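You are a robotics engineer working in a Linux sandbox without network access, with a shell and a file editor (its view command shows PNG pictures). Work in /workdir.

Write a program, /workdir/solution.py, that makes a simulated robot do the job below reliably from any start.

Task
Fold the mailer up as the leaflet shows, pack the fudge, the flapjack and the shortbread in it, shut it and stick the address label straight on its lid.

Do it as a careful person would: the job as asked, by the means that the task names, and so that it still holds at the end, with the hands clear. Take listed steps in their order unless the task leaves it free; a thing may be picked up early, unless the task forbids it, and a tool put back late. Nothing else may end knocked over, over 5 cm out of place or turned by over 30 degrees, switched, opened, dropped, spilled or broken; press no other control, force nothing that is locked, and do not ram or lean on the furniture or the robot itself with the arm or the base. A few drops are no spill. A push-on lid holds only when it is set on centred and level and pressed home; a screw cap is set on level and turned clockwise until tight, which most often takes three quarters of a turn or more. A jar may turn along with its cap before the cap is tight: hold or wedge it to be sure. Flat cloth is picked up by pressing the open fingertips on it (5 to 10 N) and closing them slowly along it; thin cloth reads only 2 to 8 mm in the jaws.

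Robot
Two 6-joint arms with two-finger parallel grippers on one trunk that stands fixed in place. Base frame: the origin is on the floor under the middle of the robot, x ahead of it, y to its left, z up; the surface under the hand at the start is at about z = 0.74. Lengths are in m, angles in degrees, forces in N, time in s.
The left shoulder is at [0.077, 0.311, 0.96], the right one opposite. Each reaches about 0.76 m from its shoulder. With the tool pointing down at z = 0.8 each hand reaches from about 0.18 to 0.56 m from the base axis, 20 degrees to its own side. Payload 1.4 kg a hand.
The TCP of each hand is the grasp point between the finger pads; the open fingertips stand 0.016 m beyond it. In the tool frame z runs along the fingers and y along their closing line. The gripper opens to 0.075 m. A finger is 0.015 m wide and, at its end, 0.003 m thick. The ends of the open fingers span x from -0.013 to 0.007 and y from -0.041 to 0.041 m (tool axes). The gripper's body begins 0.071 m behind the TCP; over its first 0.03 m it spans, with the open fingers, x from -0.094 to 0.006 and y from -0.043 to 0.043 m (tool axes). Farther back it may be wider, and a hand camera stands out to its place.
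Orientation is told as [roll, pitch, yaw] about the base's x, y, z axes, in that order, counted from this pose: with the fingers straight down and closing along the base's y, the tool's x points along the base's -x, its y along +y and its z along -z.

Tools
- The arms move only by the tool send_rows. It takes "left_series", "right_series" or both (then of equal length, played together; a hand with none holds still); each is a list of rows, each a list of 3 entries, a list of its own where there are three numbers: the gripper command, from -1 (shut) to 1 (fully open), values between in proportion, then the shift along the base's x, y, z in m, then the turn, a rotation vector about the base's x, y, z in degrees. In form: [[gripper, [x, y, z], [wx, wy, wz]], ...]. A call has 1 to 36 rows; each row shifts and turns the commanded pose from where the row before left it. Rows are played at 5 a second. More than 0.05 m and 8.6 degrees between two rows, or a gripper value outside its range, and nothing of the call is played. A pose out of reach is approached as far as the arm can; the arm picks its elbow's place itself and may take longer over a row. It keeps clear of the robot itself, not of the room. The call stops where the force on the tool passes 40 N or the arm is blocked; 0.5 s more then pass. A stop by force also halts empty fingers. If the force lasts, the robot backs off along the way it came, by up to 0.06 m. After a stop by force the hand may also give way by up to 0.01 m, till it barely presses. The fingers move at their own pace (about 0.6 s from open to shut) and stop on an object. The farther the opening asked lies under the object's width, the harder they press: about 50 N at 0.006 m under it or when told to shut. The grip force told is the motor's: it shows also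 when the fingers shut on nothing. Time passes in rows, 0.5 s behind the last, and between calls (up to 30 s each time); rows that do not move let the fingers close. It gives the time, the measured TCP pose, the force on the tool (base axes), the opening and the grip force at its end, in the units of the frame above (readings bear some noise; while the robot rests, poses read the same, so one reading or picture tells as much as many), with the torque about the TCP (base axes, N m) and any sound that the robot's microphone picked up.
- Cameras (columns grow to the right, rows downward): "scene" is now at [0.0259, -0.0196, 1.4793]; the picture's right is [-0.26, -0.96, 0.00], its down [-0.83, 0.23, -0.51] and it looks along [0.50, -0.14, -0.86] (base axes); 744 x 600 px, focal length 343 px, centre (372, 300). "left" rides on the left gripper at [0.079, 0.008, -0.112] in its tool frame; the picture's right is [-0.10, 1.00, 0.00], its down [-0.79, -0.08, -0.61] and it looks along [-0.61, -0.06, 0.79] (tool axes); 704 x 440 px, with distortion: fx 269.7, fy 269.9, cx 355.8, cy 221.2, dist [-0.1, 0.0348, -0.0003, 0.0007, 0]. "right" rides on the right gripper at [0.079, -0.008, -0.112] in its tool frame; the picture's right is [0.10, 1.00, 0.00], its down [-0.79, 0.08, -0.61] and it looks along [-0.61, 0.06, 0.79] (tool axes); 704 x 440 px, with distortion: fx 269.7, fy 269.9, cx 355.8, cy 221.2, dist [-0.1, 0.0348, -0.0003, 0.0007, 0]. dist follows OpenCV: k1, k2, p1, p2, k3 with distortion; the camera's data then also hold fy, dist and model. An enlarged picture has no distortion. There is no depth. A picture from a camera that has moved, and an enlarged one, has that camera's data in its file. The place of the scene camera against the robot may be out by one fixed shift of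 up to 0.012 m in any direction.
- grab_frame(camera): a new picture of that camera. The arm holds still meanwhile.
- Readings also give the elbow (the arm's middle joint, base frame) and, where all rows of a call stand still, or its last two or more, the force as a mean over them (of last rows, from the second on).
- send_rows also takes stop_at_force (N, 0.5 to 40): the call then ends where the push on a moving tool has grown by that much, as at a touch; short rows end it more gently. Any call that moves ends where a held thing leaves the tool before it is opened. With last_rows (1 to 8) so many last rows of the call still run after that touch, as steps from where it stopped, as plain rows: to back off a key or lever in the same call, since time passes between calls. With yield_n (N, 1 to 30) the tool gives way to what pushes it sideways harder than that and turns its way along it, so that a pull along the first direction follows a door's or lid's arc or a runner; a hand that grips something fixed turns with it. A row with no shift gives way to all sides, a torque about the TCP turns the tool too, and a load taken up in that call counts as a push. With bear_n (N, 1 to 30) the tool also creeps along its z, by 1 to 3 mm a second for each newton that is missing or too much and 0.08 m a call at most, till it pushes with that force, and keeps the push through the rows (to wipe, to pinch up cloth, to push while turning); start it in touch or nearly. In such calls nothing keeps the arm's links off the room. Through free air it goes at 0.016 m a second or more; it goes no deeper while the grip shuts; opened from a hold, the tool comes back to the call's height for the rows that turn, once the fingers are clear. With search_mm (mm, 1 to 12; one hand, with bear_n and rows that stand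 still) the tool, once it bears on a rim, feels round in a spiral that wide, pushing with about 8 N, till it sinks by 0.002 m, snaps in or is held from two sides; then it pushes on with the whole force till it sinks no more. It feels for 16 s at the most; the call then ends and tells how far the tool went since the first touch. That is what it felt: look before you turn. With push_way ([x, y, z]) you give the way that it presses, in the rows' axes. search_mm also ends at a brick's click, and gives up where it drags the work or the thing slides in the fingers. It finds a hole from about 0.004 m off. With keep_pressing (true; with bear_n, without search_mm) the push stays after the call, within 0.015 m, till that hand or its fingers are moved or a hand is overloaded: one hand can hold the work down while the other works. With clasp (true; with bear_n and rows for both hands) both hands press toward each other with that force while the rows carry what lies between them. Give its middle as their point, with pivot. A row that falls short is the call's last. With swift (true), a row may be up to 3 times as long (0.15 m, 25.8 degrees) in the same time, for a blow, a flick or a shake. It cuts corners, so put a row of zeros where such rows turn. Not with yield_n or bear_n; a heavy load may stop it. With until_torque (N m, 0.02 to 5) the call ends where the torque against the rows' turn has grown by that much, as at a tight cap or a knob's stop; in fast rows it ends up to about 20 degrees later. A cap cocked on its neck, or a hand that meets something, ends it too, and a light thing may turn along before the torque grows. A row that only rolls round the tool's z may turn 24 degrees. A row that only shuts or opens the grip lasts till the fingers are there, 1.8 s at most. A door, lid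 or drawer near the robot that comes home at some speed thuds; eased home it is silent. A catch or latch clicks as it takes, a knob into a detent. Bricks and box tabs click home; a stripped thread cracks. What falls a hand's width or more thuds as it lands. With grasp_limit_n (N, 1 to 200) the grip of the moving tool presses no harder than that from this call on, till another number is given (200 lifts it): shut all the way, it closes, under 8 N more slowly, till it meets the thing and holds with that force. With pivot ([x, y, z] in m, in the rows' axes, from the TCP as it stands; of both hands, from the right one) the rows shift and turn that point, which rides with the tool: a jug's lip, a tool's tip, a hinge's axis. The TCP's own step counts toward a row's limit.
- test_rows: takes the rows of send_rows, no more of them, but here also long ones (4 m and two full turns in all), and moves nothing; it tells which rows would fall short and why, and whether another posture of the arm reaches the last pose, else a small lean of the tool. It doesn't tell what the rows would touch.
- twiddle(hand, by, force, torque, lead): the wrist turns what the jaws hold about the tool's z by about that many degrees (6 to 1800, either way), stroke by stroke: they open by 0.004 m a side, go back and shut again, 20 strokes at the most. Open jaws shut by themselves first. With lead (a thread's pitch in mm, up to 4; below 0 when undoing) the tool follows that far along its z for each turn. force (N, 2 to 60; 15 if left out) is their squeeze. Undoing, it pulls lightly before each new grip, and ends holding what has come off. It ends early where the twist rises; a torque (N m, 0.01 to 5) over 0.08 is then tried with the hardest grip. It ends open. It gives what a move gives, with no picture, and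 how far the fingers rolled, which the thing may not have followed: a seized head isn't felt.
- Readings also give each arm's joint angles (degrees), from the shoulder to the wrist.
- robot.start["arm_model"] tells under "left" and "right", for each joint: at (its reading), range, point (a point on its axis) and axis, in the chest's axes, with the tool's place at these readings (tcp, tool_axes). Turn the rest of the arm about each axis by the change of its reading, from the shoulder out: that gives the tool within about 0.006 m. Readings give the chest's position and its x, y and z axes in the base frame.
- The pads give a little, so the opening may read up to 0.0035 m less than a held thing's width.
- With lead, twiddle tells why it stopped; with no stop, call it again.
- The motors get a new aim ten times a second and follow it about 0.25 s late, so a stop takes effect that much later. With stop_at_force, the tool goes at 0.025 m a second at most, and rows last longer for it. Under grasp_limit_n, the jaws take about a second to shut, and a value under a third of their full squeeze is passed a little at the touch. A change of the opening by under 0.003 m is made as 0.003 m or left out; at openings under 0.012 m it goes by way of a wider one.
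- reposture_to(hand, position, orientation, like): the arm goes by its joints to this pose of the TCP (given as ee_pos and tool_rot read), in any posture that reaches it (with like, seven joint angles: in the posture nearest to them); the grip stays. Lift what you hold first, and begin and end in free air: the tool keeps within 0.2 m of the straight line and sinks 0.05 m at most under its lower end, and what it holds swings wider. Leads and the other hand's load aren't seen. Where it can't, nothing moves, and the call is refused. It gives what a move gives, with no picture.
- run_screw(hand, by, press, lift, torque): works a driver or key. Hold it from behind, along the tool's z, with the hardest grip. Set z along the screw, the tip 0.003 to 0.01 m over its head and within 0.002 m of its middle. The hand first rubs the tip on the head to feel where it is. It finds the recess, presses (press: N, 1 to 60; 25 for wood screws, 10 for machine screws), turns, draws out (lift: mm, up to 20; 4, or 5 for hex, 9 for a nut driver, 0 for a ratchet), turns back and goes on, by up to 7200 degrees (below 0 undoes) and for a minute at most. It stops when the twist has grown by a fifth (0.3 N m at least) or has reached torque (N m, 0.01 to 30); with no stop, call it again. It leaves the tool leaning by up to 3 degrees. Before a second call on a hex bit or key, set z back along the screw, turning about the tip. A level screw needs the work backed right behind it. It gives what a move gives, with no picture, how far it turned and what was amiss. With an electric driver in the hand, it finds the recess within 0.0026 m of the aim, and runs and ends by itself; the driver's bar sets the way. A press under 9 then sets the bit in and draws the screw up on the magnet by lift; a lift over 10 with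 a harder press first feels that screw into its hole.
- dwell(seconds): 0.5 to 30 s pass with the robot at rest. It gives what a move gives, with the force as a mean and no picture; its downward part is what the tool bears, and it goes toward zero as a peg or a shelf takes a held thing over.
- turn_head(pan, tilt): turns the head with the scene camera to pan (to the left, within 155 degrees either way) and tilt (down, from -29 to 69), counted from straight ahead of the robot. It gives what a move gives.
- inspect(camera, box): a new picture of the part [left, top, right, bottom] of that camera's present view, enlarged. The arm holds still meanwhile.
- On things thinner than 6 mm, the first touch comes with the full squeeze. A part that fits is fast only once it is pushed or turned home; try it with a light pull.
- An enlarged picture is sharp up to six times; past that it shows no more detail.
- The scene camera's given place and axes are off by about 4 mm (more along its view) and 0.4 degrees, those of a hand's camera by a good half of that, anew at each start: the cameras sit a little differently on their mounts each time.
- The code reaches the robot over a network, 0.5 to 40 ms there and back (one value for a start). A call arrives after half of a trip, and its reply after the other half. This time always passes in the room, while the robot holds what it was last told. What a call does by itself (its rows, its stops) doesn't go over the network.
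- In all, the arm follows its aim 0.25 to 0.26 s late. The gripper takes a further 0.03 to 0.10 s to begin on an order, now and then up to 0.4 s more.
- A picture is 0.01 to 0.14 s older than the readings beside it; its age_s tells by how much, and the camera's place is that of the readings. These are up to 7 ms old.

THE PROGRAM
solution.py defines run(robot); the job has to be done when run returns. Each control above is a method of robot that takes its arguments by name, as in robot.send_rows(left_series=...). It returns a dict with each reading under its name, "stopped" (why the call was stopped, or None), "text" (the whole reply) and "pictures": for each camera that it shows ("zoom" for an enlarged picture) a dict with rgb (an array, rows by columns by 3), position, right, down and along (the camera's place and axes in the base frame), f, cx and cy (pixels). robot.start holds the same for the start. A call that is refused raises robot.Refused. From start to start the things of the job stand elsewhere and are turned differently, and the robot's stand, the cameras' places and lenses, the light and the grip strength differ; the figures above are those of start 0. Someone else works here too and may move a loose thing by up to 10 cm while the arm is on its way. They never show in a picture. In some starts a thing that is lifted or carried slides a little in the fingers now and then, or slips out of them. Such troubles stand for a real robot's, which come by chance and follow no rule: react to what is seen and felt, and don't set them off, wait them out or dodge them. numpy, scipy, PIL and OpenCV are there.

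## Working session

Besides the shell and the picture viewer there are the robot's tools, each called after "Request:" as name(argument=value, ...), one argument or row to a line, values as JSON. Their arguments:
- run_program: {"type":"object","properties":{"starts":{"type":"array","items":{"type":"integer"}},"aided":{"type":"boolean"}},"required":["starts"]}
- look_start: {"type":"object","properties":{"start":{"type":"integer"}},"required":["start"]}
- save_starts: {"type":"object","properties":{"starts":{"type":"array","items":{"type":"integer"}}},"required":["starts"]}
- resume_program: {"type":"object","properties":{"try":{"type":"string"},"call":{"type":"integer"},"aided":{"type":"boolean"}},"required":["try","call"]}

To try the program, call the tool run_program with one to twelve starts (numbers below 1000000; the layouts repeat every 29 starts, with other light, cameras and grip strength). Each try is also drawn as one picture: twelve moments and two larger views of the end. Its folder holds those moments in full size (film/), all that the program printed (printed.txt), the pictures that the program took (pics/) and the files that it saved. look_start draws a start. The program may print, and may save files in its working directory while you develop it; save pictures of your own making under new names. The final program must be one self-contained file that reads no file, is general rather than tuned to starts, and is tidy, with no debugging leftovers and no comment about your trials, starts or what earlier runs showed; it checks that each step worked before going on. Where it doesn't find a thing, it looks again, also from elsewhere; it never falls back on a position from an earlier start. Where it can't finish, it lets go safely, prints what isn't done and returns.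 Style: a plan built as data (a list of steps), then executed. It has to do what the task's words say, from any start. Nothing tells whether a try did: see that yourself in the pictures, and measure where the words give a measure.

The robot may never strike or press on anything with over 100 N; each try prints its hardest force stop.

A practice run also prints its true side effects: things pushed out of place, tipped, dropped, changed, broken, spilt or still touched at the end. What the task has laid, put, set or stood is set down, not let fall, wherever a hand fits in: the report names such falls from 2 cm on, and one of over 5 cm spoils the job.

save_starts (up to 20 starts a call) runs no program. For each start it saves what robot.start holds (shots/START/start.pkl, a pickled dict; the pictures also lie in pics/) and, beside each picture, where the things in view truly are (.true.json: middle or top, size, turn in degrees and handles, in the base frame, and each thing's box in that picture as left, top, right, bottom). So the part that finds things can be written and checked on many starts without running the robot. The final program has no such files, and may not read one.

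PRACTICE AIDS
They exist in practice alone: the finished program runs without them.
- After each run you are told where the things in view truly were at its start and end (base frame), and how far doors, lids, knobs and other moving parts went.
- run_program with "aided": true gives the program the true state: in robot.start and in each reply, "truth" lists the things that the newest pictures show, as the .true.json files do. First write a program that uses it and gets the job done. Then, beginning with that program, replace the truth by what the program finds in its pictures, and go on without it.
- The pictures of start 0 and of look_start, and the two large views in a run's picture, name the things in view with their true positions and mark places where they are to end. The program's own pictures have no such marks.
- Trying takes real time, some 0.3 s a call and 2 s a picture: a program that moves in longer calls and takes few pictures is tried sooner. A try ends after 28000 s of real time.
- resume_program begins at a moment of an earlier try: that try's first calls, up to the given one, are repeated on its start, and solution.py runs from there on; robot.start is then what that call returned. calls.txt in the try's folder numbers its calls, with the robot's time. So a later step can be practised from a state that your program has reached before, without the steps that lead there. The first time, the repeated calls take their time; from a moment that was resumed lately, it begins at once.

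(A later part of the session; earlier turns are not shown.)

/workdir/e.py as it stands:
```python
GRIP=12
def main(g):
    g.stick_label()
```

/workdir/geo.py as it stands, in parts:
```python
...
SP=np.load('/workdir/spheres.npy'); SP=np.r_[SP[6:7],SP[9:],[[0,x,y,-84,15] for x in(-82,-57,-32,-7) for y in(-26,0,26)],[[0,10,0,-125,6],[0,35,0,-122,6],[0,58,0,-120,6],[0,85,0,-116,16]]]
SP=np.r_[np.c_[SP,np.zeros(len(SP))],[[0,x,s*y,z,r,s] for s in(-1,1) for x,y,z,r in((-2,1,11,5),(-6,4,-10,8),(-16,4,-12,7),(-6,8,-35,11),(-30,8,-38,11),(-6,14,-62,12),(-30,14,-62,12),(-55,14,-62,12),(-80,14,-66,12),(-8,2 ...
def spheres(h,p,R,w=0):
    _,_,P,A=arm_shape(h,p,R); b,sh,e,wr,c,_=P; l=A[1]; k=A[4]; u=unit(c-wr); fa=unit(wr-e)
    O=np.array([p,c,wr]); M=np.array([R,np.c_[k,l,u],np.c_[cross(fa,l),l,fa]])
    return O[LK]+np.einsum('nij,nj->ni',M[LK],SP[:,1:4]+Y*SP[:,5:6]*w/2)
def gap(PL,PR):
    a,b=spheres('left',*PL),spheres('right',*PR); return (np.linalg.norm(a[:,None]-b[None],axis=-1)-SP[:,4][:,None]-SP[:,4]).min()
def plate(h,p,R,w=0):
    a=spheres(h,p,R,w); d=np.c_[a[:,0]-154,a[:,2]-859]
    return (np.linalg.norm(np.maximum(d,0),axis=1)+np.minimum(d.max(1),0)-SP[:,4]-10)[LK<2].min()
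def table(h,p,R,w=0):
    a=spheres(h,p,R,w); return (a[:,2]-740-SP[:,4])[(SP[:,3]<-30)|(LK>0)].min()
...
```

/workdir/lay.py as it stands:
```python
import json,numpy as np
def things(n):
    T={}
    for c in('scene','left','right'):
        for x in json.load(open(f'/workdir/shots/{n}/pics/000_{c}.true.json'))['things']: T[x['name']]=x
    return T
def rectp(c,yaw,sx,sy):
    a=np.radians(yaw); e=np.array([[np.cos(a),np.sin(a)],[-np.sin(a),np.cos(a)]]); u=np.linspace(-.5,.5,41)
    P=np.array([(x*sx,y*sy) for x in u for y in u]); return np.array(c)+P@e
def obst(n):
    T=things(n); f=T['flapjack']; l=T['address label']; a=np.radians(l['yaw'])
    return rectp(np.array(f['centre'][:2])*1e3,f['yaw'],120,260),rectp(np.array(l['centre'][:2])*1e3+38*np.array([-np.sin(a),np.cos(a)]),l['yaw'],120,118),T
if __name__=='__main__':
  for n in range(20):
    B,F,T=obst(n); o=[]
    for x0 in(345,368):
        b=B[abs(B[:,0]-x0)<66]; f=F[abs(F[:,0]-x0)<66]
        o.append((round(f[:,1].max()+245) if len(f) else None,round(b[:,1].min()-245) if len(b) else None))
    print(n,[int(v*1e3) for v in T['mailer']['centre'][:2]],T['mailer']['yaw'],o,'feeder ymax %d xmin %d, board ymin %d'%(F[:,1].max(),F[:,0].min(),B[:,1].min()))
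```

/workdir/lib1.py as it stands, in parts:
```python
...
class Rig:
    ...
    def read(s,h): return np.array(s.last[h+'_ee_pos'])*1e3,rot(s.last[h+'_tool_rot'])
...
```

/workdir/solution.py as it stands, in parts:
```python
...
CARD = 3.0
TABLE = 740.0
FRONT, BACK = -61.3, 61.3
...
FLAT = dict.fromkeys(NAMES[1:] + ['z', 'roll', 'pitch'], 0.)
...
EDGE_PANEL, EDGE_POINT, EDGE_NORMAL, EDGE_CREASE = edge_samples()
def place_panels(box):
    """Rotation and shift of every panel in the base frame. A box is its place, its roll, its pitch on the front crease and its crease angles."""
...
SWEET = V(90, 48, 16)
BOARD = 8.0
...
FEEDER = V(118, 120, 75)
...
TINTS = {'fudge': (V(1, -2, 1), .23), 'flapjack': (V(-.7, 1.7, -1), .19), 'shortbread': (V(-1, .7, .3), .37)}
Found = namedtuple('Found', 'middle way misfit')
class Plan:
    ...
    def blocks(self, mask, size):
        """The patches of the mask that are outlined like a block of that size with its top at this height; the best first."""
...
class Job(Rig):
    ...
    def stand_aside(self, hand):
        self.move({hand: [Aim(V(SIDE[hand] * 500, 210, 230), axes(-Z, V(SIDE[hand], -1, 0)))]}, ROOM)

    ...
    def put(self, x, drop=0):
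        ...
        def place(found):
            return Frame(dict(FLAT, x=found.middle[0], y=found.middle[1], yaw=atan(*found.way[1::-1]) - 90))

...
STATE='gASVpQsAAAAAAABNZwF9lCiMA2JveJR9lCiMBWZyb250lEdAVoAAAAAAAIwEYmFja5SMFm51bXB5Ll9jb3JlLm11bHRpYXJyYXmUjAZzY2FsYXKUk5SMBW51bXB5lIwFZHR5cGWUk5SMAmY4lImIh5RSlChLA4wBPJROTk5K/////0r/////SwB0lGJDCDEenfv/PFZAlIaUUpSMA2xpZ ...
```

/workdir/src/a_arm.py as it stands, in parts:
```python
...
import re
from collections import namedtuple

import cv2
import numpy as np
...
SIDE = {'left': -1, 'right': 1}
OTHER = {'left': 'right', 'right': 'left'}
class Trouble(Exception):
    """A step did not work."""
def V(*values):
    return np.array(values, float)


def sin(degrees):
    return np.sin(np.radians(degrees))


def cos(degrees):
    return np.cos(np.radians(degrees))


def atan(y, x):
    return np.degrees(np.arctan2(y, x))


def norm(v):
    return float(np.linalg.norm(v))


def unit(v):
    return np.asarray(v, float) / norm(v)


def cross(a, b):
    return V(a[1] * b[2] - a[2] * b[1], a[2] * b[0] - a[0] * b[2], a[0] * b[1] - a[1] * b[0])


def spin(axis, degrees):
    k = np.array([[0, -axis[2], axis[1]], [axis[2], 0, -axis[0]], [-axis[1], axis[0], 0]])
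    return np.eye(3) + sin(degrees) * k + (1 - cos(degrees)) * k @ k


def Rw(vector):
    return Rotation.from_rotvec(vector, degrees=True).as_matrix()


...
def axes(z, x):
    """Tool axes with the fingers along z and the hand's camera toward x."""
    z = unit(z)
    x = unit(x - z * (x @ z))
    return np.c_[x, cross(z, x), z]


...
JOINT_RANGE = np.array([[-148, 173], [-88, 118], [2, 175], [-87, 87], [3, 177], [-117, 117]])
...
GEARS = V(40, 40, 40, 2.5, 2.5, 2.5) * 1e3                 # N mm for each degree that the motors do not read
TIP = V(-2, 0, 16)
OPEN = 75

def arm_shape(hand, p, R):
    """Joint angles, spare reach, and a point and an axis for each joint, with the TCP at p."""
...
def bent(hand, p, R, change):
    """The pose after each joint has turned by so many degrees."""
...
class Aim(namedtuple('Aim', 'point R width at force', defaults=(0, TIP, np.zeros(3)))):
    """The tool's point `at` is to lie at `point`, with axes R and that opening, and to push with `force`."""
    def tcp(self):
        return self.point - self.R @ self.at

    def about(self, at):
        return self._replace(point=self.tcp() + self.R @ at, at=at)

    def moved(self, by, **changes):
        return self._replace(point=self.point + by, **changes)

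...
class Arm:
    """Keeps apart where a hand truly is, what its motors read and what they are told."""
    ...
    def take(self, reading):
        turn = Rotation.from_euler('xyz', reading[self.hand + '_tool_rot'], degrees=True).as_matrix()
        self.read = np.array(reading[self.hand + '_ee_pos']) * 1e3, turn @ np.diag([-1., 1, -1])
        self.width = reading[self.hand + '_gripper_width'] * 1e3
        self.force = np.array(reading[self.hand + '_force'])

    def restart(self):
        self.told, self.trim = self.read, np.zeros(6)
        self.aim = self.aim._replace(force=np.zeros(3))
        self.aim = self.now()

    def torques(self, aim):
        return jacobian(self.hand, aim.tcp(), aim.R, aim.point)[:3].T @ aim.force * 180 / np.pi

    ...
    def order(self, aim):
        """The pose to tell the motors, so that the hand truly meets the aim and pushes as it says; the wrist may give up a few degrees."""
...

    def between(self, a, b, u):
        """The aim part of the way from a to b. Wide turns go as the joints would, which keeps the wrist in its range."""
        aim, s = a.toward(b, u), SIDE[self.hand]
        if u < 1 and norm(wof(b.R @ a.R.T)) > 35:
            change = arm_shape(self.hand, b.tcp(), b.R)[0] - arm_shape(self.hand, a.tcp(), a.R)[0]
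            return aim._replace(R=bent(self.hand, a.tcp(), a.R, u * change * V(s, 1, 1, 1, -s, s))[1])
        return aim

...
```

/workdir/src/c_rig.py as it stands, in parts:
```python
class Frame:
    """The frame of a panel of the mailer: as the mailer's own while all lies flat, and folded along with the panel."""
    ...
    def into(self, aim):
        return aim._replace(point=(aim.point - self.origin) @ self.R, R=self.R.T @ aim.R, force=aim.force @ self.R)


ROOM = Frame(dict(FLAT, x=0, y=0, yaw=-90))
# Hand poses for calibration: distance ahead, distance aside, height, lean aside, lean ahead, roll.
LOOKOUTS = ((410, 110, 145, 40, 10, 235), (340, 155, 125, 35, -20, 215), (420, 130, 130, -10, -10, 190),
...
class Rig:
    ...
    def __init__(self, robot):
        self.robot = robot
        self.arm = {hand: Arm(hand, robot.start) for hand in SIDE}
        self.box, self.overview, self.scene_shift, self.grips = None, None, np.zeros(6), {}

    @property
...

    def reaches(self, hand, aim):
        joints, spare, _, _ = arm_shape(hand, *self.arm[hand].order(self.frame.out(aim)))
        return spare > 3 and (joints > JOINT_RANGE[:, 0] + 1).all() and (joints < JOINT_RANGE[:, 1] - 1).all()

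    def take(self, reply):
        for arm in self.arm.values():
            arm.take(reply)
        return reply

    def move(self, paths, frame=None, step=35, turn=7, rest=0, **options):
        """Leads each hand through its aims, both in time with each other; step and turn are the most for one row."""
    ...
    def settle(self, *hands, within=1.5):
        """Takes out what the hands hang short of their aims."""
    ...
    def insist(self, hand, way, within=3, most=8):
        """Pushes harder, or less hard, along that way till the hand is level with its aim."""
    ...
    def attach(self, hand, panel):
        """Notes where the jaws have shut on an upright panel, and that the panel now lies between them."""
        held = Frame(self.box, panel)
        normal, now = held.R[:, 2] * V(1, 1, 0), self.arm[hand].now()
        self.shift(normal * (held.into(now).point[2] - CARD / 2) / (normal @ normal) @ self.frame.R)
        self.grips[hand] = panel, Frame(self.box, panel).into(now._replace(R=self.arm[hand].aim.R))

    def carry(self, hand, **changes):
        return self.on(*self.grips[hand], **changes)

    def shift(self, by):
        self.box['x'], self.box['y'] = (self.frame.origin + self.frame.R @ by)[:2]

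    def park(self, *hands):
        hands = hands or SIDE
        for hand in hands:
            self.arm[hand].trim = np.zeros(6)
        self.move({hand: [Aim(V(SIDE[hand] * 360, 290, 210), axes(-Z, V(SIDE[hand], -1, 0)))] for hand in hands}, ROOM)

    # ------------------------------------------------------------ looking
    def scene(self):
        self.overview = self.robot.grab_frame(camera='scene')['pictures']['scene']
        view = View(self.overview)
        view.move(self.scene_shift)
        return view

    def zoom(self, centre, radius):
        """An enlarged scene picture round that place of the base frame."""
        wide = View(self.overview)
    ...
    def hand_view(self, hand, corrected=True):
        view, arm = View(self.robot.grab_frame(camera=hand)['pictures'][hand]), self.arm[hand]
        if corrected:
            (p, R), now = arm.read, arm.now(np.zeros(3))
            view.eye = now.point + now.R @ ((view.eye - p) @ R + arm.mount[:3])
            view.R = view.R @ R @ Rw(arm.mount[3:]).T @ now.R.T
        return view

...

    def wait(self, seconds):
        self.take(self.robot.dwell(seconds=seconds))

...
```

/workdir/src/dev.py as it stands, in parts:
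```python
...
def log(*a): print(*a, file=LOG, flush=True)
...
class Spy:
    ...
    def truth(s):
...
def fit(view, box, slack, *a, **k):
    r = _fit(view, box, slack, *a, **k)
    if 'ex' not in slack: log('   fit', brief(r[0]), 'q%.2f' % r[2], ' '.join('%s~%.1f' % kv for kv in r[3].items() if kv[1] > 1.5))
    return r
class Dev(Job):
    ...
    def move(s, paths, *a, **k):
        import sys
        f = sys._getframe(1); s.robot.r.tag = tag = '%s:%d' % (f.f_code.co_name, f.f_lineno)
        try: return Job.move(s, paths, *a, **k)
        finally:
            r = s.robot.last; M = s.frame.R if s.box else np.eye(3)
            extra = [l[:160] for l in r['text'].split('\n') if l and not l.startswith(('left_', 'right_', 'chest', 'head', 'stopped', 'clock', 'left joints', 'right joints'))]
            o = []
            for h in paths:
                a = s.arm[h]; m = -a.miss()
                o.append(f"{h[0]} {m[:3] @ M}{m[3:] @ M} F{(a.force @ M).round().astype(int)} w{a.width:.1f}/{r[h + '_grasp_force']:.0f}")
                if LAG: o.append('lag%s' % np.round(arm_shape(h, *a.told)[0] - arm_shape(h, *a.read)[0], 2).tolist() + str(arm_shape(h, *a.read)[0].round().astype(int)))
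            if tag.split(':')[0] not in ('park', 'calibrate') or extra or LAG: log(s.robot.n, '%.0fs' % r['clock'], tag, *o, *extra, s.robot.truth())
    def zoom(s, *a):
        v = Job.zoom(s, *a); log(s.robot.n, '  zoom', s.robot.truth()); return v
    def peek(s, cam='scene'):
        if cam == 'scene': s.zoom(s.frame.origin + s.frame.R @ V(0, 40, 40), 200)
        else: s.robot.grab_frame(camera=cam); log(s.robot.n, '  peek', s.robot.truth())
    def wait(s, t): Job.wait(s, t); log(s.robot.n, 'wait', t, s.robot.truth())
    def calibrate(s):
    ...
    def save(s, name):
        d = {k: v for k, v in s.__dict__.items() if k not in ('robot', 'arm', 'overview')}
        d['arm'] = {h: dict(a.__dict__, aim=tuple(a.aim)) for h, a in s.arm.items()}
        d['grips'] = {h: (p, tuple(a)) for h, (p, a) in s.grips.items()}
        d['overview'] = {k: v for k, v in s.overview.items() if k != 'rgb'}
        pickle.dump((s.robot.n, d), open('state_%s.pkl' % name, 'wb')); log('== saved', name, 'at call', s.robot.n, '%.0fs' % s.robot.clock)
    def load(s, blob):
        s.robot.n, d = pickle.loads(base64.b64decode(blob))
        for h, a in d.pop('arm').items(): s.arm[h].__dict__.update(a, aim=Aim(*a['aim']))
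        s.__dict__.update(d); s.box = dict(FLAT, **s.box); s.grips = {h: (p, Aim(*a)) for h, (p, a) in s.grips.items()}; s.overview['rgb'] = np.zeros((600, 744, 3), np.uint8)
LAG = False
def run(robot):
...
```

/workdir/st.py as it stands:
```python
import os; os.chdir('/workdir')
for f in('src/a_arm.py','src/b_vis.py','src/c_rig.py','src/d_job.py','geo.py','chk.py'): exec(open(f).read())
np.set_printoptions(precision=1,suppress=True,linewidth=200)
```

```bash
cd /workdir && cp -r src src_v1 && python3 - <<'E'
s=open('src/a_arm.py').read()
s=s.replace('''    def between(self, a, b, u):''','''    def ease(self, aim):
        """How far the aim lies inside the arm's reach, its joints' ranges and the room that the trunk leaves it; roughly in degrees."""
        p, R = self.order(aim)
        joints, spare, _, _ = arm_shape(self.hand, p, R)
        half = max(43, aim.width / 2 + 32)
        hull = p + np.array([(x, y, z) for x, y, z in ((-94, half, -71), (6, half, -71), (-94, 43, -101), (101, 16, -116)) for y in (y, -y)]) @ R.T
        return min(spare / 2, (joints - JOINT_RANGE[:, 0]).min(), (JOINT_RANGE[:, 1] - joints).min(), (hull[:, ::2] - TRUNK).max(1).min() / 1.5)

    def between(self, a, b, u):''')
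s=s.replace('''TIP = V(-2, 0, 16)
''','''TRUNK = V(164, 869)                                        # the hands keep ahead of this x or above this z
TIP = V(-2, 0, 16)
''')
open('src/a_arm.py','w').write(s)

s=open('src/c_rig.py').read()
s=s.replace('''ROOM = Frame(dict(FLAT, x=0, y=0, yaw=-90))
''','''def frame_at(x, y, yaw=-90):
    return Frame(dict(FLAT, x=x, y=y, yaw=yaw))


ROOM = frame_at(0, 0)
Block = namedtuple('Block', 'middle way size')      # a thing that stands on the table; its size along its way, across it and up
''')
s=s.replace('''        self.box, self.overview, self.scene_shift, self.grips = None, None, np.zeros(6), {}
''','''        self.box, self.overview, self.scene_shift = None, None, np.zeros(6)
        self.grips, self.blocks, self.clicks = {}, [], 0
''')
a=s.index('    def reaches(self'); b=s.index('    def take(self, reply)')
s=s[:a]+'''    def ease(self, hand, aims, frame=None):
        frame = frame or self.frame
        return min(self.arm[hand].ease(frame.out(aim)) for aim in aims)

    def outline(self):
        """Points on the mailer's edges, in its own frame."""
        Rs, ts = place_panels(dict(self.box, x=0, y=0, yaw=0))
        return (np.einsum('nij,nj->ni', Rs[EDGE_PANEL], EDGE_POINT) + ts[EDGE_PANEL] - TABLE * Z)[::2]

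    def room(self, points, x, y, yaw=-90):
        """How near these points of the mailer's frame come to the other things, with the mailer at that place."""
        points, least = points @ spin(Z, yaw).T + V(x, y, 0), np.inf
        for middle, way, size in self.blocks:
            beside = abs((points - middle) @ np.c_[way, cross(Z, way)]) - size[:2] / 2
            least = min(least, np.maximum(beside.max(1), points[:, 2] - size[2]).min())
        return least

    def lane(self, x, wish, points=()):
        """The y near the wished one that leaves room for the mailer and for those points of its frame."""
        points = np.array([*self.outline(), *points])
        return float(min(range(-136, 150, 4), key=lambda y: 12 * max(0, 16 - self.room(points, x, y)) + abs(y - wish)))

    def waypoint(self, start, end):
        """A place (x, y, yaw) between two others by which the mailer best passes the other things."""
        points = self.outline()

        def cost(via):
            places = [a + u * (b - a) for a, b in ((start, via), (via, end)) for u in (.33, .67, 1)]
            return sum(max(0, 8 - self.room(points, *place)) ** 2 for place in places) + norm(via - (start + end) / 2)

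        vias = [start + (end - start) * V(.5, .5, turned) + V(ahead, aside, 0)
                for ahead in (0, -25, 25) for aside in (0, -20, 20, -45, 45) for turned in (.5, .15, .85)]
        return min((via for via in vias if via[0] >= min(start[0], end[0], 320)), key=cost)

'''+s[b:]
s=s.replace('''            arm.take(reply)
        return reply
''','''            arm.take(reply)
        self.clicks += str(reply.get('heard')).count('click')
        return reply
''')
s=s.replace('''    # ------------------------------------------------------------ looking
''','''    def stand_aside(self, *hands):
        self.move({hand: [Aim(V(SIDE[hand] * 500, 210, 230), axes(-Z, V(SIDE[hand], -1, 0)))] for hand in hands}, ROOM)

    def withdraw(self):
        """Lets go, and takes the hands out of the work along their fingers."""
        self.grips.clear()
        for hand, arm in self.arm.items():
            arm.restart()
            free = ROOM.into(arm.aim)._replace(width=max(arm.aim.width, min(arm.width + 16, OPEN)))
            out = free.moved(-70 * free.R[:, 2])
            for path in ([free] * 4, [out], [out.moved((210 - out.point[2]) * Z)]) * (free.point[2] < 190):
                with suppress(Trouble):
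                    self.move({hand: path}, ROOM, step=20)
        for hand in SIDE:
            with suppress(Trouble):
                self.park(hand)

    # ------------------------------------------------------------ looking
''').replace("* (free.point[2] < 190)","* int(free.point[2] < 190)")
s=s.replace('''    def wait(self, seconds):''','''    def look_down(self, hand, **slack):
        """As look, but with the hand's camera."""
        box, _, share, _ = fit(self.hand_view(hand), self.box, {'x': 6, 'y': 6, 'yaw': 2, **slack}, (16, 10, 6, 3, 1.5, 1.2))
        if share < .4:
            raise Trouble('the mailer is not under the hand')
        self.box = box

    def search(self, what, hand, finder, centre, radius):
        """Looks for a thing with the scene camera, and then from above with that hand's."""
        found = finder(self.scene(), centre, radius)
        found = found and finder(self.zoom(found.middle, 130), found.middle, 110)
        for ahead, aside in ((0, 0), (-90, 60), (40, -110)):
            if not found:
                self.move({hand: [Aim(V(-centre[1] + SIDE[hand] * aside, 400 + ahead, 200), spin(X, 10) @ axes(-Z, -Y), OPEN)]}, ROOM, rest=1)
                found = finder(self.hand_view(hand), centre, radius)
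        if not found:
            raise Trouble(f'the {what} is not to be seen')
        return found

    def wait(self, seconds):''')
open('src/c_rig.py','w').write(s)
s=open('src/a_arm.py').read()
s=s.replace("from collections import namedtuple\n","from collections import namedtuple\nfrom contextlib import suppress\n")
open('src/a_arm.py','w').write(s)
E
cat > src/d_job.py <<'E'

# ---------------------------------------------------------------- the job
WORK_X = 368
WALL = 68.7
LID, FLAP = 131, 249.4
LID_TOP = 70
SOLE = V(.7, 0, 18.5)       # on the level of the fingers' lowest corner, under the middle of a sweet that is held at 30 degrees


def finger(hand, width):
    """The tip of the finger that faces the lid, when the hand stands over the front wall with its camera outward."""
    return V(-2, -SIDE[hand] * (width / 2 + 1.5), 16)


class Job(Rig):
    def survey(self):
        """Finds the mailer, learns the arms' errors on it, and notes what stands round it."""
        self.park()
        self.take(self.robot.turn_head(pan=0, tilt=60))
        self.find_blank(ez=10, wx=.4, wy=.4)
        self.calibrate()
        self.stand_aside(*SIDE)
        sweets, label = [self.locate_sweet(name) for name in TINTS], self.locate_label()
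        self.blocks = [Block(sweet.middle, sweet.way, size) for sweet in sweets for size in (V(120, 88, BOARD), SWEET + BOARD * Z)]
        self.blocks.append(Block(label.middle + 38 * label.way, label.way, FEEDER))
        self.park()

    def locate_sweet(self, name):
        return self.search(name, 'left', lambda view, centre, radius: find_sweet(view, name, centre, radius, TABLE + BOARD), V(440, 270), 360)

    def locate_label(self):
        return self.search('label', 'right', lambda view, centre, radius: find_label(view, centre, radius, TABLE + FEEDER[2]), V(410, -400), 280)

    # ------------------------------------------------------------ the front and back walls
    def front_pinch(self, hand, x, lean, tilt, width, press=12, jaws=None):
        """One fingertip in the front crease, with the jaws that wide."""
        s = SIDE[hand]
        R = spin(X, -tilt) @ spin(Y, s * lean) @ axes(-Z, s * X)
        return Aim(V(s * x, FRONT + 2.3, CARD), R, width if jaws is None else jaws, finger(hand, width) + 7 * X, -press * Z)

    def best_pinch(self, goal):
        """The hand, the place along the front wall and the lean that best reach both the mailer and the goal; and how well they do."""
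        def ease(style):
            here = [self.front_pinch(*style, -2, OPEN), self.front_pinch(*style, -2, OPEN, 0).moved(70 * Z), self.front_pinch(*style, 50, 64)]
            return min(self.ease(style[0], here), self.ease(style[0], [self.front_pinch(*style, 0, 30, 0)], goal))

        styles = [(hand, x, lean) for lean in (25, 35, 45) for x in (40, -40, 70, -70) for hand in SIDE]
        style = max(styles, key=lambda style: min(ease(style), 8))
        return style, ease(style)

    def drag(self, y):
        """Drags the flat mailer toward the working place under two fingertips."""
        hand = 'left' if self.box['y'] > 0 else 'right'
        on = Aim(V(SIDE[hand] * 30, -20, CARD), spin(Y, SIDE[hand] * 25) @ axes(-Z, SIDE[hand] * X), OPEN, TIP + 7 * X)
        by = np.clip(V(WORK_X - self.box['x'], y - self.box['y'], 0), -50, 50) @ self.frame.R
        pull = 5 * unit(by) - 14 * Z
        self.move({hand: [on.moved(70 * Z), on.moved(15 * Z)]})
        self.move({hand: [on, on._replace(force=-7 * Z), on._replace(force=-14 * Z), on._replace(force=pull), on.moved(by, force=pull)]}, step=10, rest=1)
        self.move({hand: [on.moved(by, force=-7 * Z), on.moved(by), on.moved(by + 80 * Z)]})
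        self.park(hand)

    def raise_front(self):
        """Pinches the front wall from its crease to its edge, tips it up stroke by stroke, and draws the mailer by it to the working place."""
        swept = [(243 * s, y, z) for s in (1, -1) for y, z in ((-120, 0), (-90, 0), (70, 0), (95, 50))] + [(-258, -10, 16)]
        for _ in range(4):
            self.find_blank()
            y = self.lane(WORK_X, -70, swept)
            style, ease = self.best_pinch(frame_at(WORK_X, y))
            if ease > 2:
                break
            self.drag(y)
        hand = style[0]

        def pinch(*how, **more):
            return self.front_pinch(*style, *how, **more)

        self.move({hand: [pinch(-2, OPEN, 0).moved(90 * Z), pinch(-2, OPEN, 0).moved(30 * Z)]}, rest=1)
        self.look_down(hand, front=10)
        self.move({hand: [pinch(-2, OPEN, 0).moved(14 * Z)]})
        self.settle(hand)
        self.move({hand: [pinch(-2, OPEN, 0), pinch(-2, OPEN, 7), pinch(-2, OPEN)]}, step=7, rest=1)
        for span in (WALL + 1, WALL - 7):
            self.move({hand: [pinch(-2, span, jaws=0)]}, rest=4, grasp_limit_n=9)
            span = self.arm[hand].width
            if span > 45:
                self.move({hand: [pinch(50, span, jaws=0)]}, turn=5, rest=1)
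                self.move({hand: [pinch(35, span, jaws=0), pinch(35, OPEN), pinch(35, OPEN)]})
            self.move({hand: [pinch(-2, OPEN)]}, rest=1)
        self.move({hand: [pinch(0, width) for width in np.linspace(OPEN, CARD, 10)]}, rest=3, grasp_limit_n=25)
        self.move({hand: [pinch(0, CARD, 0, 0)]}, rest=2, grasp_limit_n=200)
        self.take_front(hand)
        self.slide(hand, x=WORK_X, y=y, yaw=-90)
        self.free_front()

    def take_front(self, hand):
        if not 1 < self.arm[hand].width < 5:
            raise Trouble('the front wall is not in the jaws')
        self.box['front'] = 93.
        self.attach(hand, 'front')
        self.box['front'] = 90.
        self.move({hand: [self.carry(hand)]})

    def grip_front(self, hand, x=70, z=10, lean=32):
        """Sets one fingertip in the front crease and closes the other on the wall, which stands it upright."""
        s = SIDE[hand]
        R = spin(X, -3) @ spin(Y, s * lean) @ axes(-Z, s * X)

        def pinch(width, gap=0):
            return Aim(V(s * x, FRONT + 3 + gap, z), R, width, finger(hand, max(width, CARD)))

        wide = min(WALL * cos(self.box['front']) + 24, OPEN)
        self.move({hand: [pinch(wide, 5).moved((130 - z) * Z), pinch(wide, 5).moved((80 - z) * Z)]})
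        self.move({hand: [pinch(wide, 5)] + [pinch(width) for width in np.arange(wide - 12, 4, -7)] + [pinch(0)]}, step=25, rest=2, grasp_limit_n=200)
        self.take_front(hand)

    def hold_front(self, hand, *how):
        """Has that hand hold the front wall, unless it does so already."""
        if hand not in self.grips:
            self.free_front()
            self.look(front=5, back=10, lid=6)
            self.grip_front(hand, *how)

    def free_front(self):
        for hand in list(self.grips):
            self.let_go(hand)
        self.box['front'] = 84. if self.box['outerL'] else 45.
        self.park()

    def let_go(self, hand, back=100):
        """Opens the jaws and draws them off along the fingers."""
        free = self.aim(hand)._replace(width=30, force=np.zeros(3))
        self.move({hand: [free]}, rest=1)
        self.move({hand: [free.moved(-back * free.R[:, 2])]})
        self.grips.pop(hand, None)

    def slide(self, hand, **place):
        """Draws the mailer over the table by the wall in that hand."""
        start, end = (V(box['x'], box['y'], box['yaw']) for box in (self.box, dict(self.box, **place)))
        path = [self.carry(hand, x=x, y=y, yaw=yaw).moved(8 * Z) for x, y, yaw in (start, self.waypoint(start, end), end)]
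        self.move({hand: path + [self.carry(hand, **place)]}, step=25, turn=4, rest=1)
        self.box.update(place)
        self.shift((self.now(hand).point - self.aim(hand).point) * V(1, 1, 0))

    def nearer_hand(self):
        return 'left' if self.box['y'] > 8 else 'right'

    def fold_back(self):
        """Pins the back wall to the table, and swings the base over it by the front wall."""
        hand = self.nearer_hand()
        other, s = OTHER[hand], SIDE[hand]
        self.hold_front(hand, 70, 10, 25)
        self.slide(hand, x=308, yaw=-90)

        def swing(up, wall, across, along):
            force = across * V(0, sin(up), cos(up)) + along * V(0, cos(up), -sin(up))
            return self.carry(hand, pitch=-up, front=wall - up).moved(2 * BACK * V(0, 1 - cos(up), sin(up)), force=force)

        pin = Aim(V(-s * 70, BACK + 56, CARD), spin(X, -12) @ spin(Y, -s * 25) @ axes(-Z, -s * X))
        self.move({other: [pin.moved(90 * Z), pin.moved(15 * Z)]})
        self.move({other: [pin, pin._replace(force=-14 * Z)]}, step=8, rest=1)
        self.move({hand: [swing(up, 90 + up / 8, 2 + up / 30, 1) for up in (15, 30, 45, 60, 75, 93)]}, step=20, rest=1)
        self.insist(hand, Y)
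        across = self.aim(hand).force[1]
        self.move({hand: [swing(93, 101, across, 12)]}, rest=1)
        self.move({other: [pin, pin.moved(V(-s * 20, 10, 30)), pin.moved(V(-s * 120, 10, 130))]})
        self.move({hand: [swing(up, 102, across, along) for up, along in ((102, 10), (115, 7), (128, 5), (140, 5))]}, step=20, rest=1)
        self.wait(10)
        back = (125, 2.5, 3), (105, 1.5, 3), (85, 0, 2), (60, 0, 0), (40, 0, 0), (20, 0, 0), (0, 0, 0)
        self.move({hand: [swing(up, 90 + up / 12, across, along) for up, across, along in back]}, step=20, rest=1)
        self.box['back'] = 65.
        self.slide(hand, x=WORK_X + 7)
        self.park(other)
        self.look([dict(back=back) for back in (65., 45., 20.)], back=6, lid=3, front=3, bearL=5, bearR=5)
        if self.box['back'] < 45:
            raise Trouble('the back wall has not stayed up')

    def set_back(self):
        """Bends the back wall nearly flat onto the base by its ear, so that it stays upright afterwards."""
        other = next(iter(self.grips), self.nearer_hand())
        hand = OTHER[other]
        s, ear = SIDE[hand], 'bear' + 'LR'[SIDE[hand] > 0]
        grip = Aim(V(s * 130, BACK + 44, CARD / 2), axes(V(-s * cos(55), -sin(55), 0), Y))

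        def bend(wall, kink=0, force=0):
            return self.on(ear, grip, back=wall, **{ear: -kink}).about(TIP - 20 * Z)._replace(force=-force * Z)

        self.hold_front(other)
        self.slide(other, x=WORK_X + 7, yaw=-90)
        astride = bend(self.box['back'] + 7)._replace(width=40)
        self.move({hand: [astride.moved(V(s * 90, 0, 70)), astride.moved(-45 * astride.R[:, 2])]})
        self.settle(hand)
        self.move({hand: [astride, astride._replace(width=0)]}, step=15, rest=1, grasp_limit_n=200)
        if not 1 < self.arm[hand].width < 5:
            raise Trouble('the back ear is not in the jaws')
        self.let_go(other)
        self.park(other)
        arc = (80, 0, 4), (100, 0, 6), (120, 0, 8), (138, 14, 12), (147, 34, 16), (155, 54, 19)
        self.move({hand: [bend(*each) for each in arc]}, turn=5, rest=1)
        self.insist(hand, -Z, 2, 6)
        self.wait(10)
        self.move({hand: [bend(wall, kink, force / 2) for wall, kink, force in arc[-2:1:-1]] + [bend(105), bend(90)]}, turn=5, rest=1)
        self.let_go(hand, 60)
        self.move({hand: [self.aim(hand).moved(V(s * 90, -20, 40))]})
        self.park()
        self.box.update(front=42., **{ear: -20.})
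        self.look([dict(back=back) for back in (90., 75.)], back=6, lid=3, front=8, bearL=8, bearR=8)
        if self.box['back'] < 78:
            raise Trouble('the back wall does not stand upright')

    # ------------------------------------------------------------ the side walls
    def fold_ears(self, hand):
        """Brings that side of the mailer where the hand has room, and turns its two ears in."""
        s, side, other = SIDE[hand], 'LR'[SIDE[hand] > 0], OTHER[hand]
        self.hold_front(other, *((50, 40, 40) if self.box['outerL'] else (70, 10, 32)))
        reach = [(s * x, y, z) for x, z in ((256, 16), (315, 60)) for y in (-40, 0, 30)]
        self.slide(other, x=380, y=self.lane(380, 0 if s > 0 else self.box['y'], reach), yaw=-90)
        self.look(back=5, lid=3, **{'bear' + side: 10})
        self.fold_ear(hand, 'back')
        if s < 0:
            self.draw_back_up(hand)
        self.fold_ear(hand, 'front')
        self.park(hand)
        self.look(back=5, lid=3, **{'bear' + side: 10, 'fear' + side: 10})

    def fold_ear(self, hand, wall):
        """Pushes an ear well past square with the shut fingers."""
        s = SIDE[hand]
        name = wall[0] + 'ear' + 'LR'[s > 0]

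        def push(angle, off=5, force=0):
            face = self.on(name, Aim(V(s * 140, (BACK + 32) * (1 if wall == 'back' else -1), -off), np.eye(3), force=force * Z), **{name: angle})
            if wall == 'front':
                return face._replace(R=spin(Y, s * 38) @ axes(-Z, s * X))
            return face._replace(R=spin(Z, -s * .4 * angle) @ spin(Y, s * 42) @ axes(-Z, -Y))

        first = int(min(self.box[name], 0))
        start = push(first, 22)
        self.move({hand: [start.moved(V(s * 70, 0, 90)), start.moved(V(s * 30, 0, 30)), start]})
        self.move({hand: [push(angle, force=.5 + angle / 100) for angle in np.linspace(first, 144 if wall == 'back' else 134, 13)]}, rest=1)
        self.wait(4)
        self.move({hand: [push(angle, off) for angle, off in ((130, 5), (110, 8), (90, 14), (80, 24))]})
        self.move({hand: [self.aim(hand).moved(V(s * 50, -30 * (wall == 'back'), 70))]})
        self.box[name] = 80.

    def draw_back_up(self, hand):
        """Draws the back wall upright by its folded ear."""
        grip = Aim(V(SIDE[hand] * 97, BACK + 31, 33), axes(V(0, -cos(46), -sin(46)), Z))
        astride = self.on('back', grip, back=78).moved(SIDE[hand] * 4 * X, width=42)
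        self.move({hand: [astride.moved(-70 * astride.R[:, 2]), astride]})
        self.move({hand: [self.on('back', grip, back=78)]}, rest=2, grasp_limit_n=200)
        self.move({hand: [self.on('back', grip, back=angle) for angle in (84, 96)]}, turn=4, rest=2)
        self.move({hand: [self.on('back', grip, back=88)]})
        self.let_go(hand, 70)

    def roll_side(self, hand):
        """Lifts a side wall, rolls it over the ears and presses its tabs into the slots."""
        s, other = SIDE[hand], OTHER[hand]

        def tip(x, z, lean, width=0, push=(0, 0)):
            R = spin(X, 15) @ spin(Y, s * lean) @ axes(-Z, -Y)
            return Aim(V(s * x, -20, z), R, width, V(-2, np.sign(R[0, 1]) * -s * (width / 2 + 1.5), 16), V(-s * push[0], 0, push[1]))

        def astride(z, width, inward, down, lean=0):
            aim = tip(101, z, lean, width, (inward, -down))
            return aim._replace(at=aim.at * V(1, -1, 1) + np.sign(aim.at[1]) * 1.5 * Y)

        def braced(force):
            return [self.carry(other)._replace(force=s * force * X)]

        self.hold_front(other, *((50, 40, 40) if self.box['outerL'] else (70, 10, 32)))
        self.move({other: [self.carry(other, roll=-s * 10).moved((98 * sin(10) + 2) * Z)], hand: [tip(262, 110, 40)]})
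        self.move({hand: [tip(259, 24, 40), tip(225, 16, 42)]}, step=20)
        self.move({hand: [tip(217, 52, 48)], other: [self.carry(other)]}, step=15)
        self.move({hand: [tip(185, 80, 48, 20, (1, 1)), tip(140, 98, 40, 50, (2.5, .5)), tip(92, 108, 25, 70, (4, 0)),
                          tip(68, 100, 18, 70, (5, -3)), tip(52, 84, 14, 66, (5, -6)), tip(50, 68, 12, 62, (4, -7))], other: braced(2)}, step=12, rest=1)
        self.move({hand: [astride(54, 46, 8, 8, 8), astride(42, 40, 8, 10, 3)], other: braced(4)}, step=6, rest=1)
        self.move({hand: [astride(28, 32, 8, 10, 2), astride(24, 20, 8, 7, 2)]}, step=6, rest=1)
        shut, clicks = astride(27, 9, 0, 0)._replace(width=0), self.clicks
        self.move({hand: [shut], other: braced(0)}, rest=4, grasp_limit_n=200)
        self.move({hand: [shut]}, rest=3, grasp_limit_n=12)
        for force in (8, 15, 21):
            if self.clicks < clicks + 2:
                self.move({hand: [shut._replace(force=-force * Z)]}, rest=2)
        self.move({hand: [shut._replace(width=22, force=-5 * Z)]}, rest=2, grasp_limit_n=200)
        self.let_go(hand, 70)
        ridge = Aim(V(s * 93, -12, 71), axes(-Z, s * X), 40)
        self.move({hand: [ridge.moved(V(s * 10, -10, 28)), ridge.moved(12 * Z)]})
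        self.move({hand: [ridge._replace(force=-force * Z) for force in (0, 7, 14, 20)]}, step=8, rest=3)
        self.move({hand: [ridge, ridge.moved(V(s * 10, -10, 40))]})
        self.box.update({name + 'LR'[s > 0]: 90. for name in ('fear', 'bear', 'outer', 'top', 'inner')}, back=89.)
        self.park(hand)
        if self.clicks < clicks + 2:
            raise Trouble('the tabs have not clicked into their slots')

    # ------------------------------------------------------------ packing
    def bring_to_sweets(self):
        self.hold_front('left', 50, 40, 40)
        nearest = min(block.middle[1] for block in self.blocks[:-1])
        self.slide('left', x=380, y=self.lane(380, np.clip(nearest - 280, -60, 40)), yaw=-90)
        self.free_front()
        self.box['front'] = 89.
        self.look(back=2, lid=8, flap=5)

    def astride_sweet(self, sweet):
        """An aim astride a sweet that leans along it, as it must to fit in the mailer later; None if it is out of reach."""
        way = sweet.way * np.sign(sweet.way[1])
        for lean in (0, 4, -4, 8, -8):
            for end in (1, -1):
                R = spin(way, -lean) @ axes(-Z * cos(30) - end * way * sin(30), end * way)
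                aim = self.frame.into(Aim(sweet.middle, R, 72, SOLE))
                if self.ease('left', [aim.moved(-20 * Z), aim.moved(70 * Z)]) > 1.5:
                    return aim

    def draw_near(self, sweet):
        """Hooks a sweet that lies too far off and draws it toward the robot."""
        out = unit(cross(sweet.way, Z) * np.sign(sweet.way[1]))
        hook = self.frame.into(Aim(sweet.middle + 38 * out, axes(out * sin(42) - Z * cos(42), -out), 0, TIP + 7 * X))
        by = -80 * out @ self.frame.R
        self.move({'left': [hook.moved(by + 90 * Z), hook.moved(30 * Z)]})
        self.settle('left')
        self.move({'left': [hook, hook.moved(by), hook.moved(by * .85 + 25 * Z), hook.moved(by + 110 * Z)]}, step=12)
        self.stand_aside('left')

    def pick(self, name):
        """Takes a sweet by its long sides. Gives how high above its foot the fingers hold it."""
        hand = 'left'
        self.stand_aside(hand)
        sweet = self.locate_sweet(name)
        for _ in range(4):
            grip = self.astride_sweet(sweet)
            if not grip:
                self.draw_near(sweet)
                sweet = self.locate_sweet(name)
                continue
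            self.move({hand: [grip.moved(120 * Z), grip.moved(60 * Z)]}, rest=1)
            expected, sweet = sweet, find_sweet(self.hand_view(hand), name, sweet.middle, 170, TABLE + BOARD)
            if not sweet:
                raise Trouble(f'the {name} is not under the hand')
            grip = self.astride_sweet(sweet)
            if grip and norm(sweet.middle - expected.middle) < 12 and abs(sweet.way @ expected.way) > cos(10):
                break
        else:
            raise Trouble(f'the hand has not got over the {name}')
        self.move({hand: [grip.moved(22 * Z)]})
        self.settle(hand)
        self.move({hand: [grip, grip.moved(-22 * Z)]}, step=10, rest=1)
        floor = self.now(hand).point[2]
        if floor > BOARD + 9:
            raise Trouble(f'the fingers have not got past the {name}')
        grip = grip.moved((floor + 5 - grip.point[2]) * Z)
        self.move({hand: [grip.moved(4 * Z), grip]})
        self.move({hand: [grip._replace(width=0)]}, rest=3, grasp_limit_n=12)
        height = self.now(hand).point[2] - floor
        self.move({hand: [grip.moved(15 * Z, width=0)]})
        self.check_held(name)
        self.move({hand: [grip.moved(100 * Z, width=0)]})
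        return height

    def check_held(self, name):
        if abs(self.arm['left'].width - SWEET[1]) > 7:
            raise Trouble(f'the {name} is not in the jaws')

    def pack(self, name, x):
        """Lays a sweet in the mailer, that far from its middle. The last one goes between the others, which the fingers cannot pass."""
        hand, height = 'left', self.pick(name)
        inside = Aim(V(x, 3, CARD + height if x else CARD + SWEET[2] + 3), axes(V(0, sin(30), -cos(30)), -Y), 0, SOLE)
        over = inside.moved((108 - inside.point[2]) * Z)
        self.move({hand: [over.moved(V(-190 - x, -30, 8)), over.moved(-10 * Y), over.moved(-22 * Z)]})
        self.check_held(name)
        self.move({hand: [inside.moved(25 * Z)]}, step=20)
        self.settle(hand)
        self.move({hand: [inside.moved(-2 * Z)]}, step=10, rest=1)
        self.check_held(name)
        self.move({hand: [inside._replace(width=55)]}, rest=2)
        self.move({hand: [inside.moved(25 * Z, width=55)]}, step=12)
        self.leave_box()

    def spread(self):
        """Parts the first two sweets with the opening jaws."""
        hand = 'left'
        inside = Aim(V(0, 13, CARD + 3), axes(V(0, sin(38), -cos(38)), -Y), 0, TIP + 7 * X)
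        self.move({hand: [inside.moved(V(-150, -40, 110)), inside.moved(V(0, -20, 100)), inside.moved(28 * Z)]}, rest=1)
        self.settle(hand)
        self.move({hand: [inside]}, step=10, rest=1, grasp_limit_n=200)
        self.move({hand: [inside._replace(width=width) for width in (12, 22, 32, 40, 46)]}, rest=1)
        self.move({hand: [inside.moved(25 * Z, width=42)]}, step=12)
        self.leave_box()

    def leave_box(self):
        now = self.aim('left')
        above = now.moved(V(0, -15, 105 - now.point[2]))
        self.move({'left': [above, above.moved(V(-170, -20, 20))]})

    # ------------------------------------------------------------ shutting
    def bring_to_hands(self):
        self.hold_front('right', 50, 40, 40)
        self.slide('right', x=450, y=self.lane(450, -25), yaw=-90)
        self.free_front()
        self.box['front'] = 89.

    def fold_flap(self, hand='right'):
        """Takes the tuck flap by its faces and tips it past square, bearing down on the lid so that the mailer stays put."""
        self.look(lid=8, flap=5)
        s, upright = SIDE[hand], 90 - self.box['back']

        def hold(angle, lid=0, width=0, force=0):
            grip = Aim(V(s * 22, FLAP + 44, CARD / 2), axes(V(-s * sin(33), -cos(33), 0), s * X), width)
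            return self.on('flap', grip, lid=upright + lid, flap=angle)._replace(force=-force * Z)

        astride = hold(16, self.box['lid'] - upright, 50).moved(12 * Y)
        self.move({hand: [astride.moved(V(s * 70, -50, 70)), astride.moved(-45 * astride.R[:, 2])]})
        self.settle(hand)
        self.move({hand: [astride, astride.moved(-6 * Y, width=28), hold(12, 4)]}, step=12, rest=2, grasp_limit_n=200)
        if not 1 < self.arm[hand].width < 5:
            raise Trouble('the tuck flap is not in the jaws')
        self.move({hand: [hold(35, 0, 0, 3), hold(60, -3, 0, 5), hold(80, -6, 0, 5), hold(98, -10, 0, 5)]}, turn=5, rest=1)
        self.wait(6)
        self.move({hand: [hold(78, -4, 0, 3), hold(56), hold(56, 0, 24), hold(56, 0, 24)]})
        free = self.aim(hand)
        self.move({hand: [free.moved(-35 * free.R[:, 2]), free.moved(V(s * 120, -40, 50))]})
        self.box.update(lid=upright + 2, flap=53.)
        self.park()

    def wing_grip(self, hand, angle, lid=0, width=0):
        s = SIDE[hand]
        wing = 'wing' + 'LR'[s > 0]
        aim = Aim(V(s * 127, LID + 78, CARD / 2), axes(V(-s * cos(37), -sin(37), 0), -Y), width, force=angle / 60 * Z * (width == 0))
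        return self.on(wing, aim, **{wing: angle, 'lid': 90 - self.box['back'] + lid})

    def leave_wing(self, hand):
        s, free = SIDE[hand], self.aim(hand)._replace(width=13, force=np.zeros(3))
        clear = free.moved(-34 * free.R[:, 2] + s * 3 * X)
        self.move({hand: [free]}, rest=2)
        self.move({hand: [clear]}, step=15)
        self.move({hand: [clear.moved(V(s * 90, 10, 60), R=spin(Z, s * 45) @ spin(X, -30) @ clear.R)]})

    def lid_point(self, panel, reach, lid, flap=0):
        """A point on the outside of the lid or its flap, that far beyond the crease between them."""
        return self.on(panel, Aim(V(8, FLAP + reach, 0), np.eye(3)), lid=lid, flap=flap).point

    @staticmethod
    def bracket(point, tilt, width, ahead, down, finger=1):
        """The right hand with its front (1) or back (-1) fingertip at that point."""
        return Aim(point, spin(X, tilt) @ spin(Y, 20) @ axes(-Z, X), width, V(-2, finger * width / 2, 18), V(0, ahead, -down))

    def tuck_wings(self):
        """Turns both wings in at once, so that the mailer itself is not turned, and leads the lid down till they are inside."""
        def both(*steps):
            return {hand: [self.wing_grip(hand, *step) for step in steps] for hand in SIDE}

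        def bear(lid, down=0):
            return self.bracket(self.lid_point('flap', 12, lid, 52 + 2 * down), 0, 30, 0, down)

        self.look(lid=8, flap=12)
        astride = both((8, self.box['lid'] + self.box['back'] - 90, 44))
        self.move({hand: [aim.moved(-back * aim.R[:, 2]) for back in (90, 50)] for hand, (aim,) in astride.items()})
        self.settle(*SIDE)
        self.move({hand: [aim, aim._replace(width=0)] for hand, (aim,) in astride.items()}, step=15, rest=2, grasp_limit_n=200)
        if not all(1 < arm.width < 5 for arm in self.arm.values()):
            raise Trouble('a wing is not in the jaws')
        self.move(both((25,), (45,), (65,), (80,), (93,)), turn=5, rest=1)
        self.move(both((93, 12), (92, 24), (91, 33)), step=6, turn=4, rest=1)
        self.box.update(wingL=89., wingR=89., lid=31.)
        self.leave_wing('right')
        self.look(lid=4, flap=8)
        above = bear(self.box['lid'])
        self.move({'right': [above.moved(V(150, -20, 50)), above.moved(V(0, -10, 40)), above.moved(12 * Z)]})
        self.settle('right')
        self.move({'right': [above, bear(32, 2.5)]}, step=6, rest=1)
        self.leave_wing('left')
        for each in (35, 4), (42, 4), (50, 3):
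            self.move({'right': [bear(*each)]}, step=5, rest=1)
        self.insist('right', -Z, 3, 4)
        self.wait(3)
        self.move({'right': [bear(40), bear(36).moved(25 * Z), bear(36).moved(V(150, -20, 50))]}, step=25)
        self.box['lid'] = 36.

    def tuck_flap(self):
        """Folds the flap with one fingertip, and with the other on the lid lowers the flap's edge behind the front wall."""
        hand = 'right'

        def fold(lid, flap, ahead=0, down=0):
            return self.bracket(self.lid_point('flap', 49, lid, flap), max(lid - 42, -5), 66, ahead, down)

        def press(lid, tilt, width, down):
            return self.bracket(self.lid_point('lid', -60, lid), tilt, width, 0, down, -1)

        self.look(lid=6, flap=8)
        lid, flap = self.box['lid'], self.box['flap']
        above = fold(lid, flap)
        self.move({hand: [above.moved(45 * Z), above.moved(14 * Z)]})
        self.settle(hand)
        self.move({hand: [above]}, step=6)
        for each in ((lid + 1, 75, 0, 2), (lid + 2, 92, 1.3, 2.5), (lid + 3, 105, 2.2, 2.8), (lid + 5, 115, 2.7, 3),
                     (46, 118, 2.5, 3), (52, 117, 2, 3), (58, 115, 1.8, 3), (63, 113, 1.2, 3)):
            self.move({hand: [fold(*each)]}, step=5, rest=1)
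        for each in (68, 16, 71, 4), (73, 9, 75, 5), (80, 3, 75, 7), (92, 0, 75, 10):
            self.move({hand: [press(*each)]}, step=5, turn=4, rest=1)
        self.wait(10)
        light = self.aim(hand)._replace(force=np.zeros(3))
        self.move({hand: [light, light.moved(70 * Z)]}, step=15)
        self.park()
        self.look([dict(lid=90., flap=88.), dict(lid=75., flap=85.), dict(lid=58., flap=70.)], lid=4, flap=4)
        if self.box['lid'] < 86:
            raise Trouble('the lid has not stayed shut')
        self.box.update(lid=91., flap=88.)

    # ------------------------------------------------------------ the label
    @staticmethod
    def label_grip(y, z, pitch, slant, width=0):
        """An aim for the tip of the right hand's lower finger, in the frame of a label that lies level."""
        R = spin(X, -pitch) @ axes(V(-sin(slant), cos(slant), 0), -X)
        return Aim(V(0, y, z), R, width, V(-2, -np.sign(R[2, 1]) * width / 2, 16))

    def peel_label(self):
        """Pinches the label's overhang and peels it off the feeder. Gives the slant at which the fingers hold it."""
        hand, top = 'right', FEEDER[2]
        self.stand_aside(hand)
        label = self.locate_label()
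        for _ in range(3):
            feeder = frame_at(*label.middle[:2], atan(label.way[1], label.way[0]) - 90)
            style = max(((45, 15), (45, 10), (55, 15), (45, 20), (58, 20), (45, 5), (58, 27)), key=lambda style: min(5, self.ease(
                hand, [self.label_grip(y, top + z, *style, 36) for y, z in ((-68, -17), (-70, 40), (-30, 0), (-12, 70))], feeder)))
            self.move({hand: [self.label_grip(-70, top + z, *style, 36) for z in (70, 20)]}, feeder, rest=1)
            expected, label = label, find_label(self.hand_view(hand), label.middle, 170, TABLE + top)
            if not label:
                raise Trouble('the label is not ahead of the hand')
            if norm(label.middle - expected.middle) < 12 and label.way @ expected.way > cos(8):
                break
            self.move({hand: [self.label_grip(-70, top + 70, *style, 36)]}, feeder)
        feeder = frame_at(*label.middle[:2], atan(label.way[1], label.way[0]) - 90)
        self.move({hand: [self.label_grip(-68, top - 17, *style, 36)]}, feeder)
        self.settle(hand)
        self.move({hand: [self.label_grip(-32, top - 17, *style, 36)]}, feeder, step=12, rest=1)
        self.settle(hand)
        self.move({hand: [self.label_grip(-30, top, *style, 36)]}, feeder, step=6, rest=1)
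        self.move({hand: [self.label_grip(-30, top, *style, width) for width in (30, 24, 18, 12, 0)]}, feeder, rest=2, grasp_limit_n=200)
        self.move({hand: [self.label_grip(y, top + z, *style) for y, z in ((-22, 22), (-12, 48), (-12, 70))]}, feeder, step=6, rest=1)
        self.move({hand: [self.label_grip(-12, top + 100, *style)]}, feeder)
        return style[1]

    def stick_label(self):
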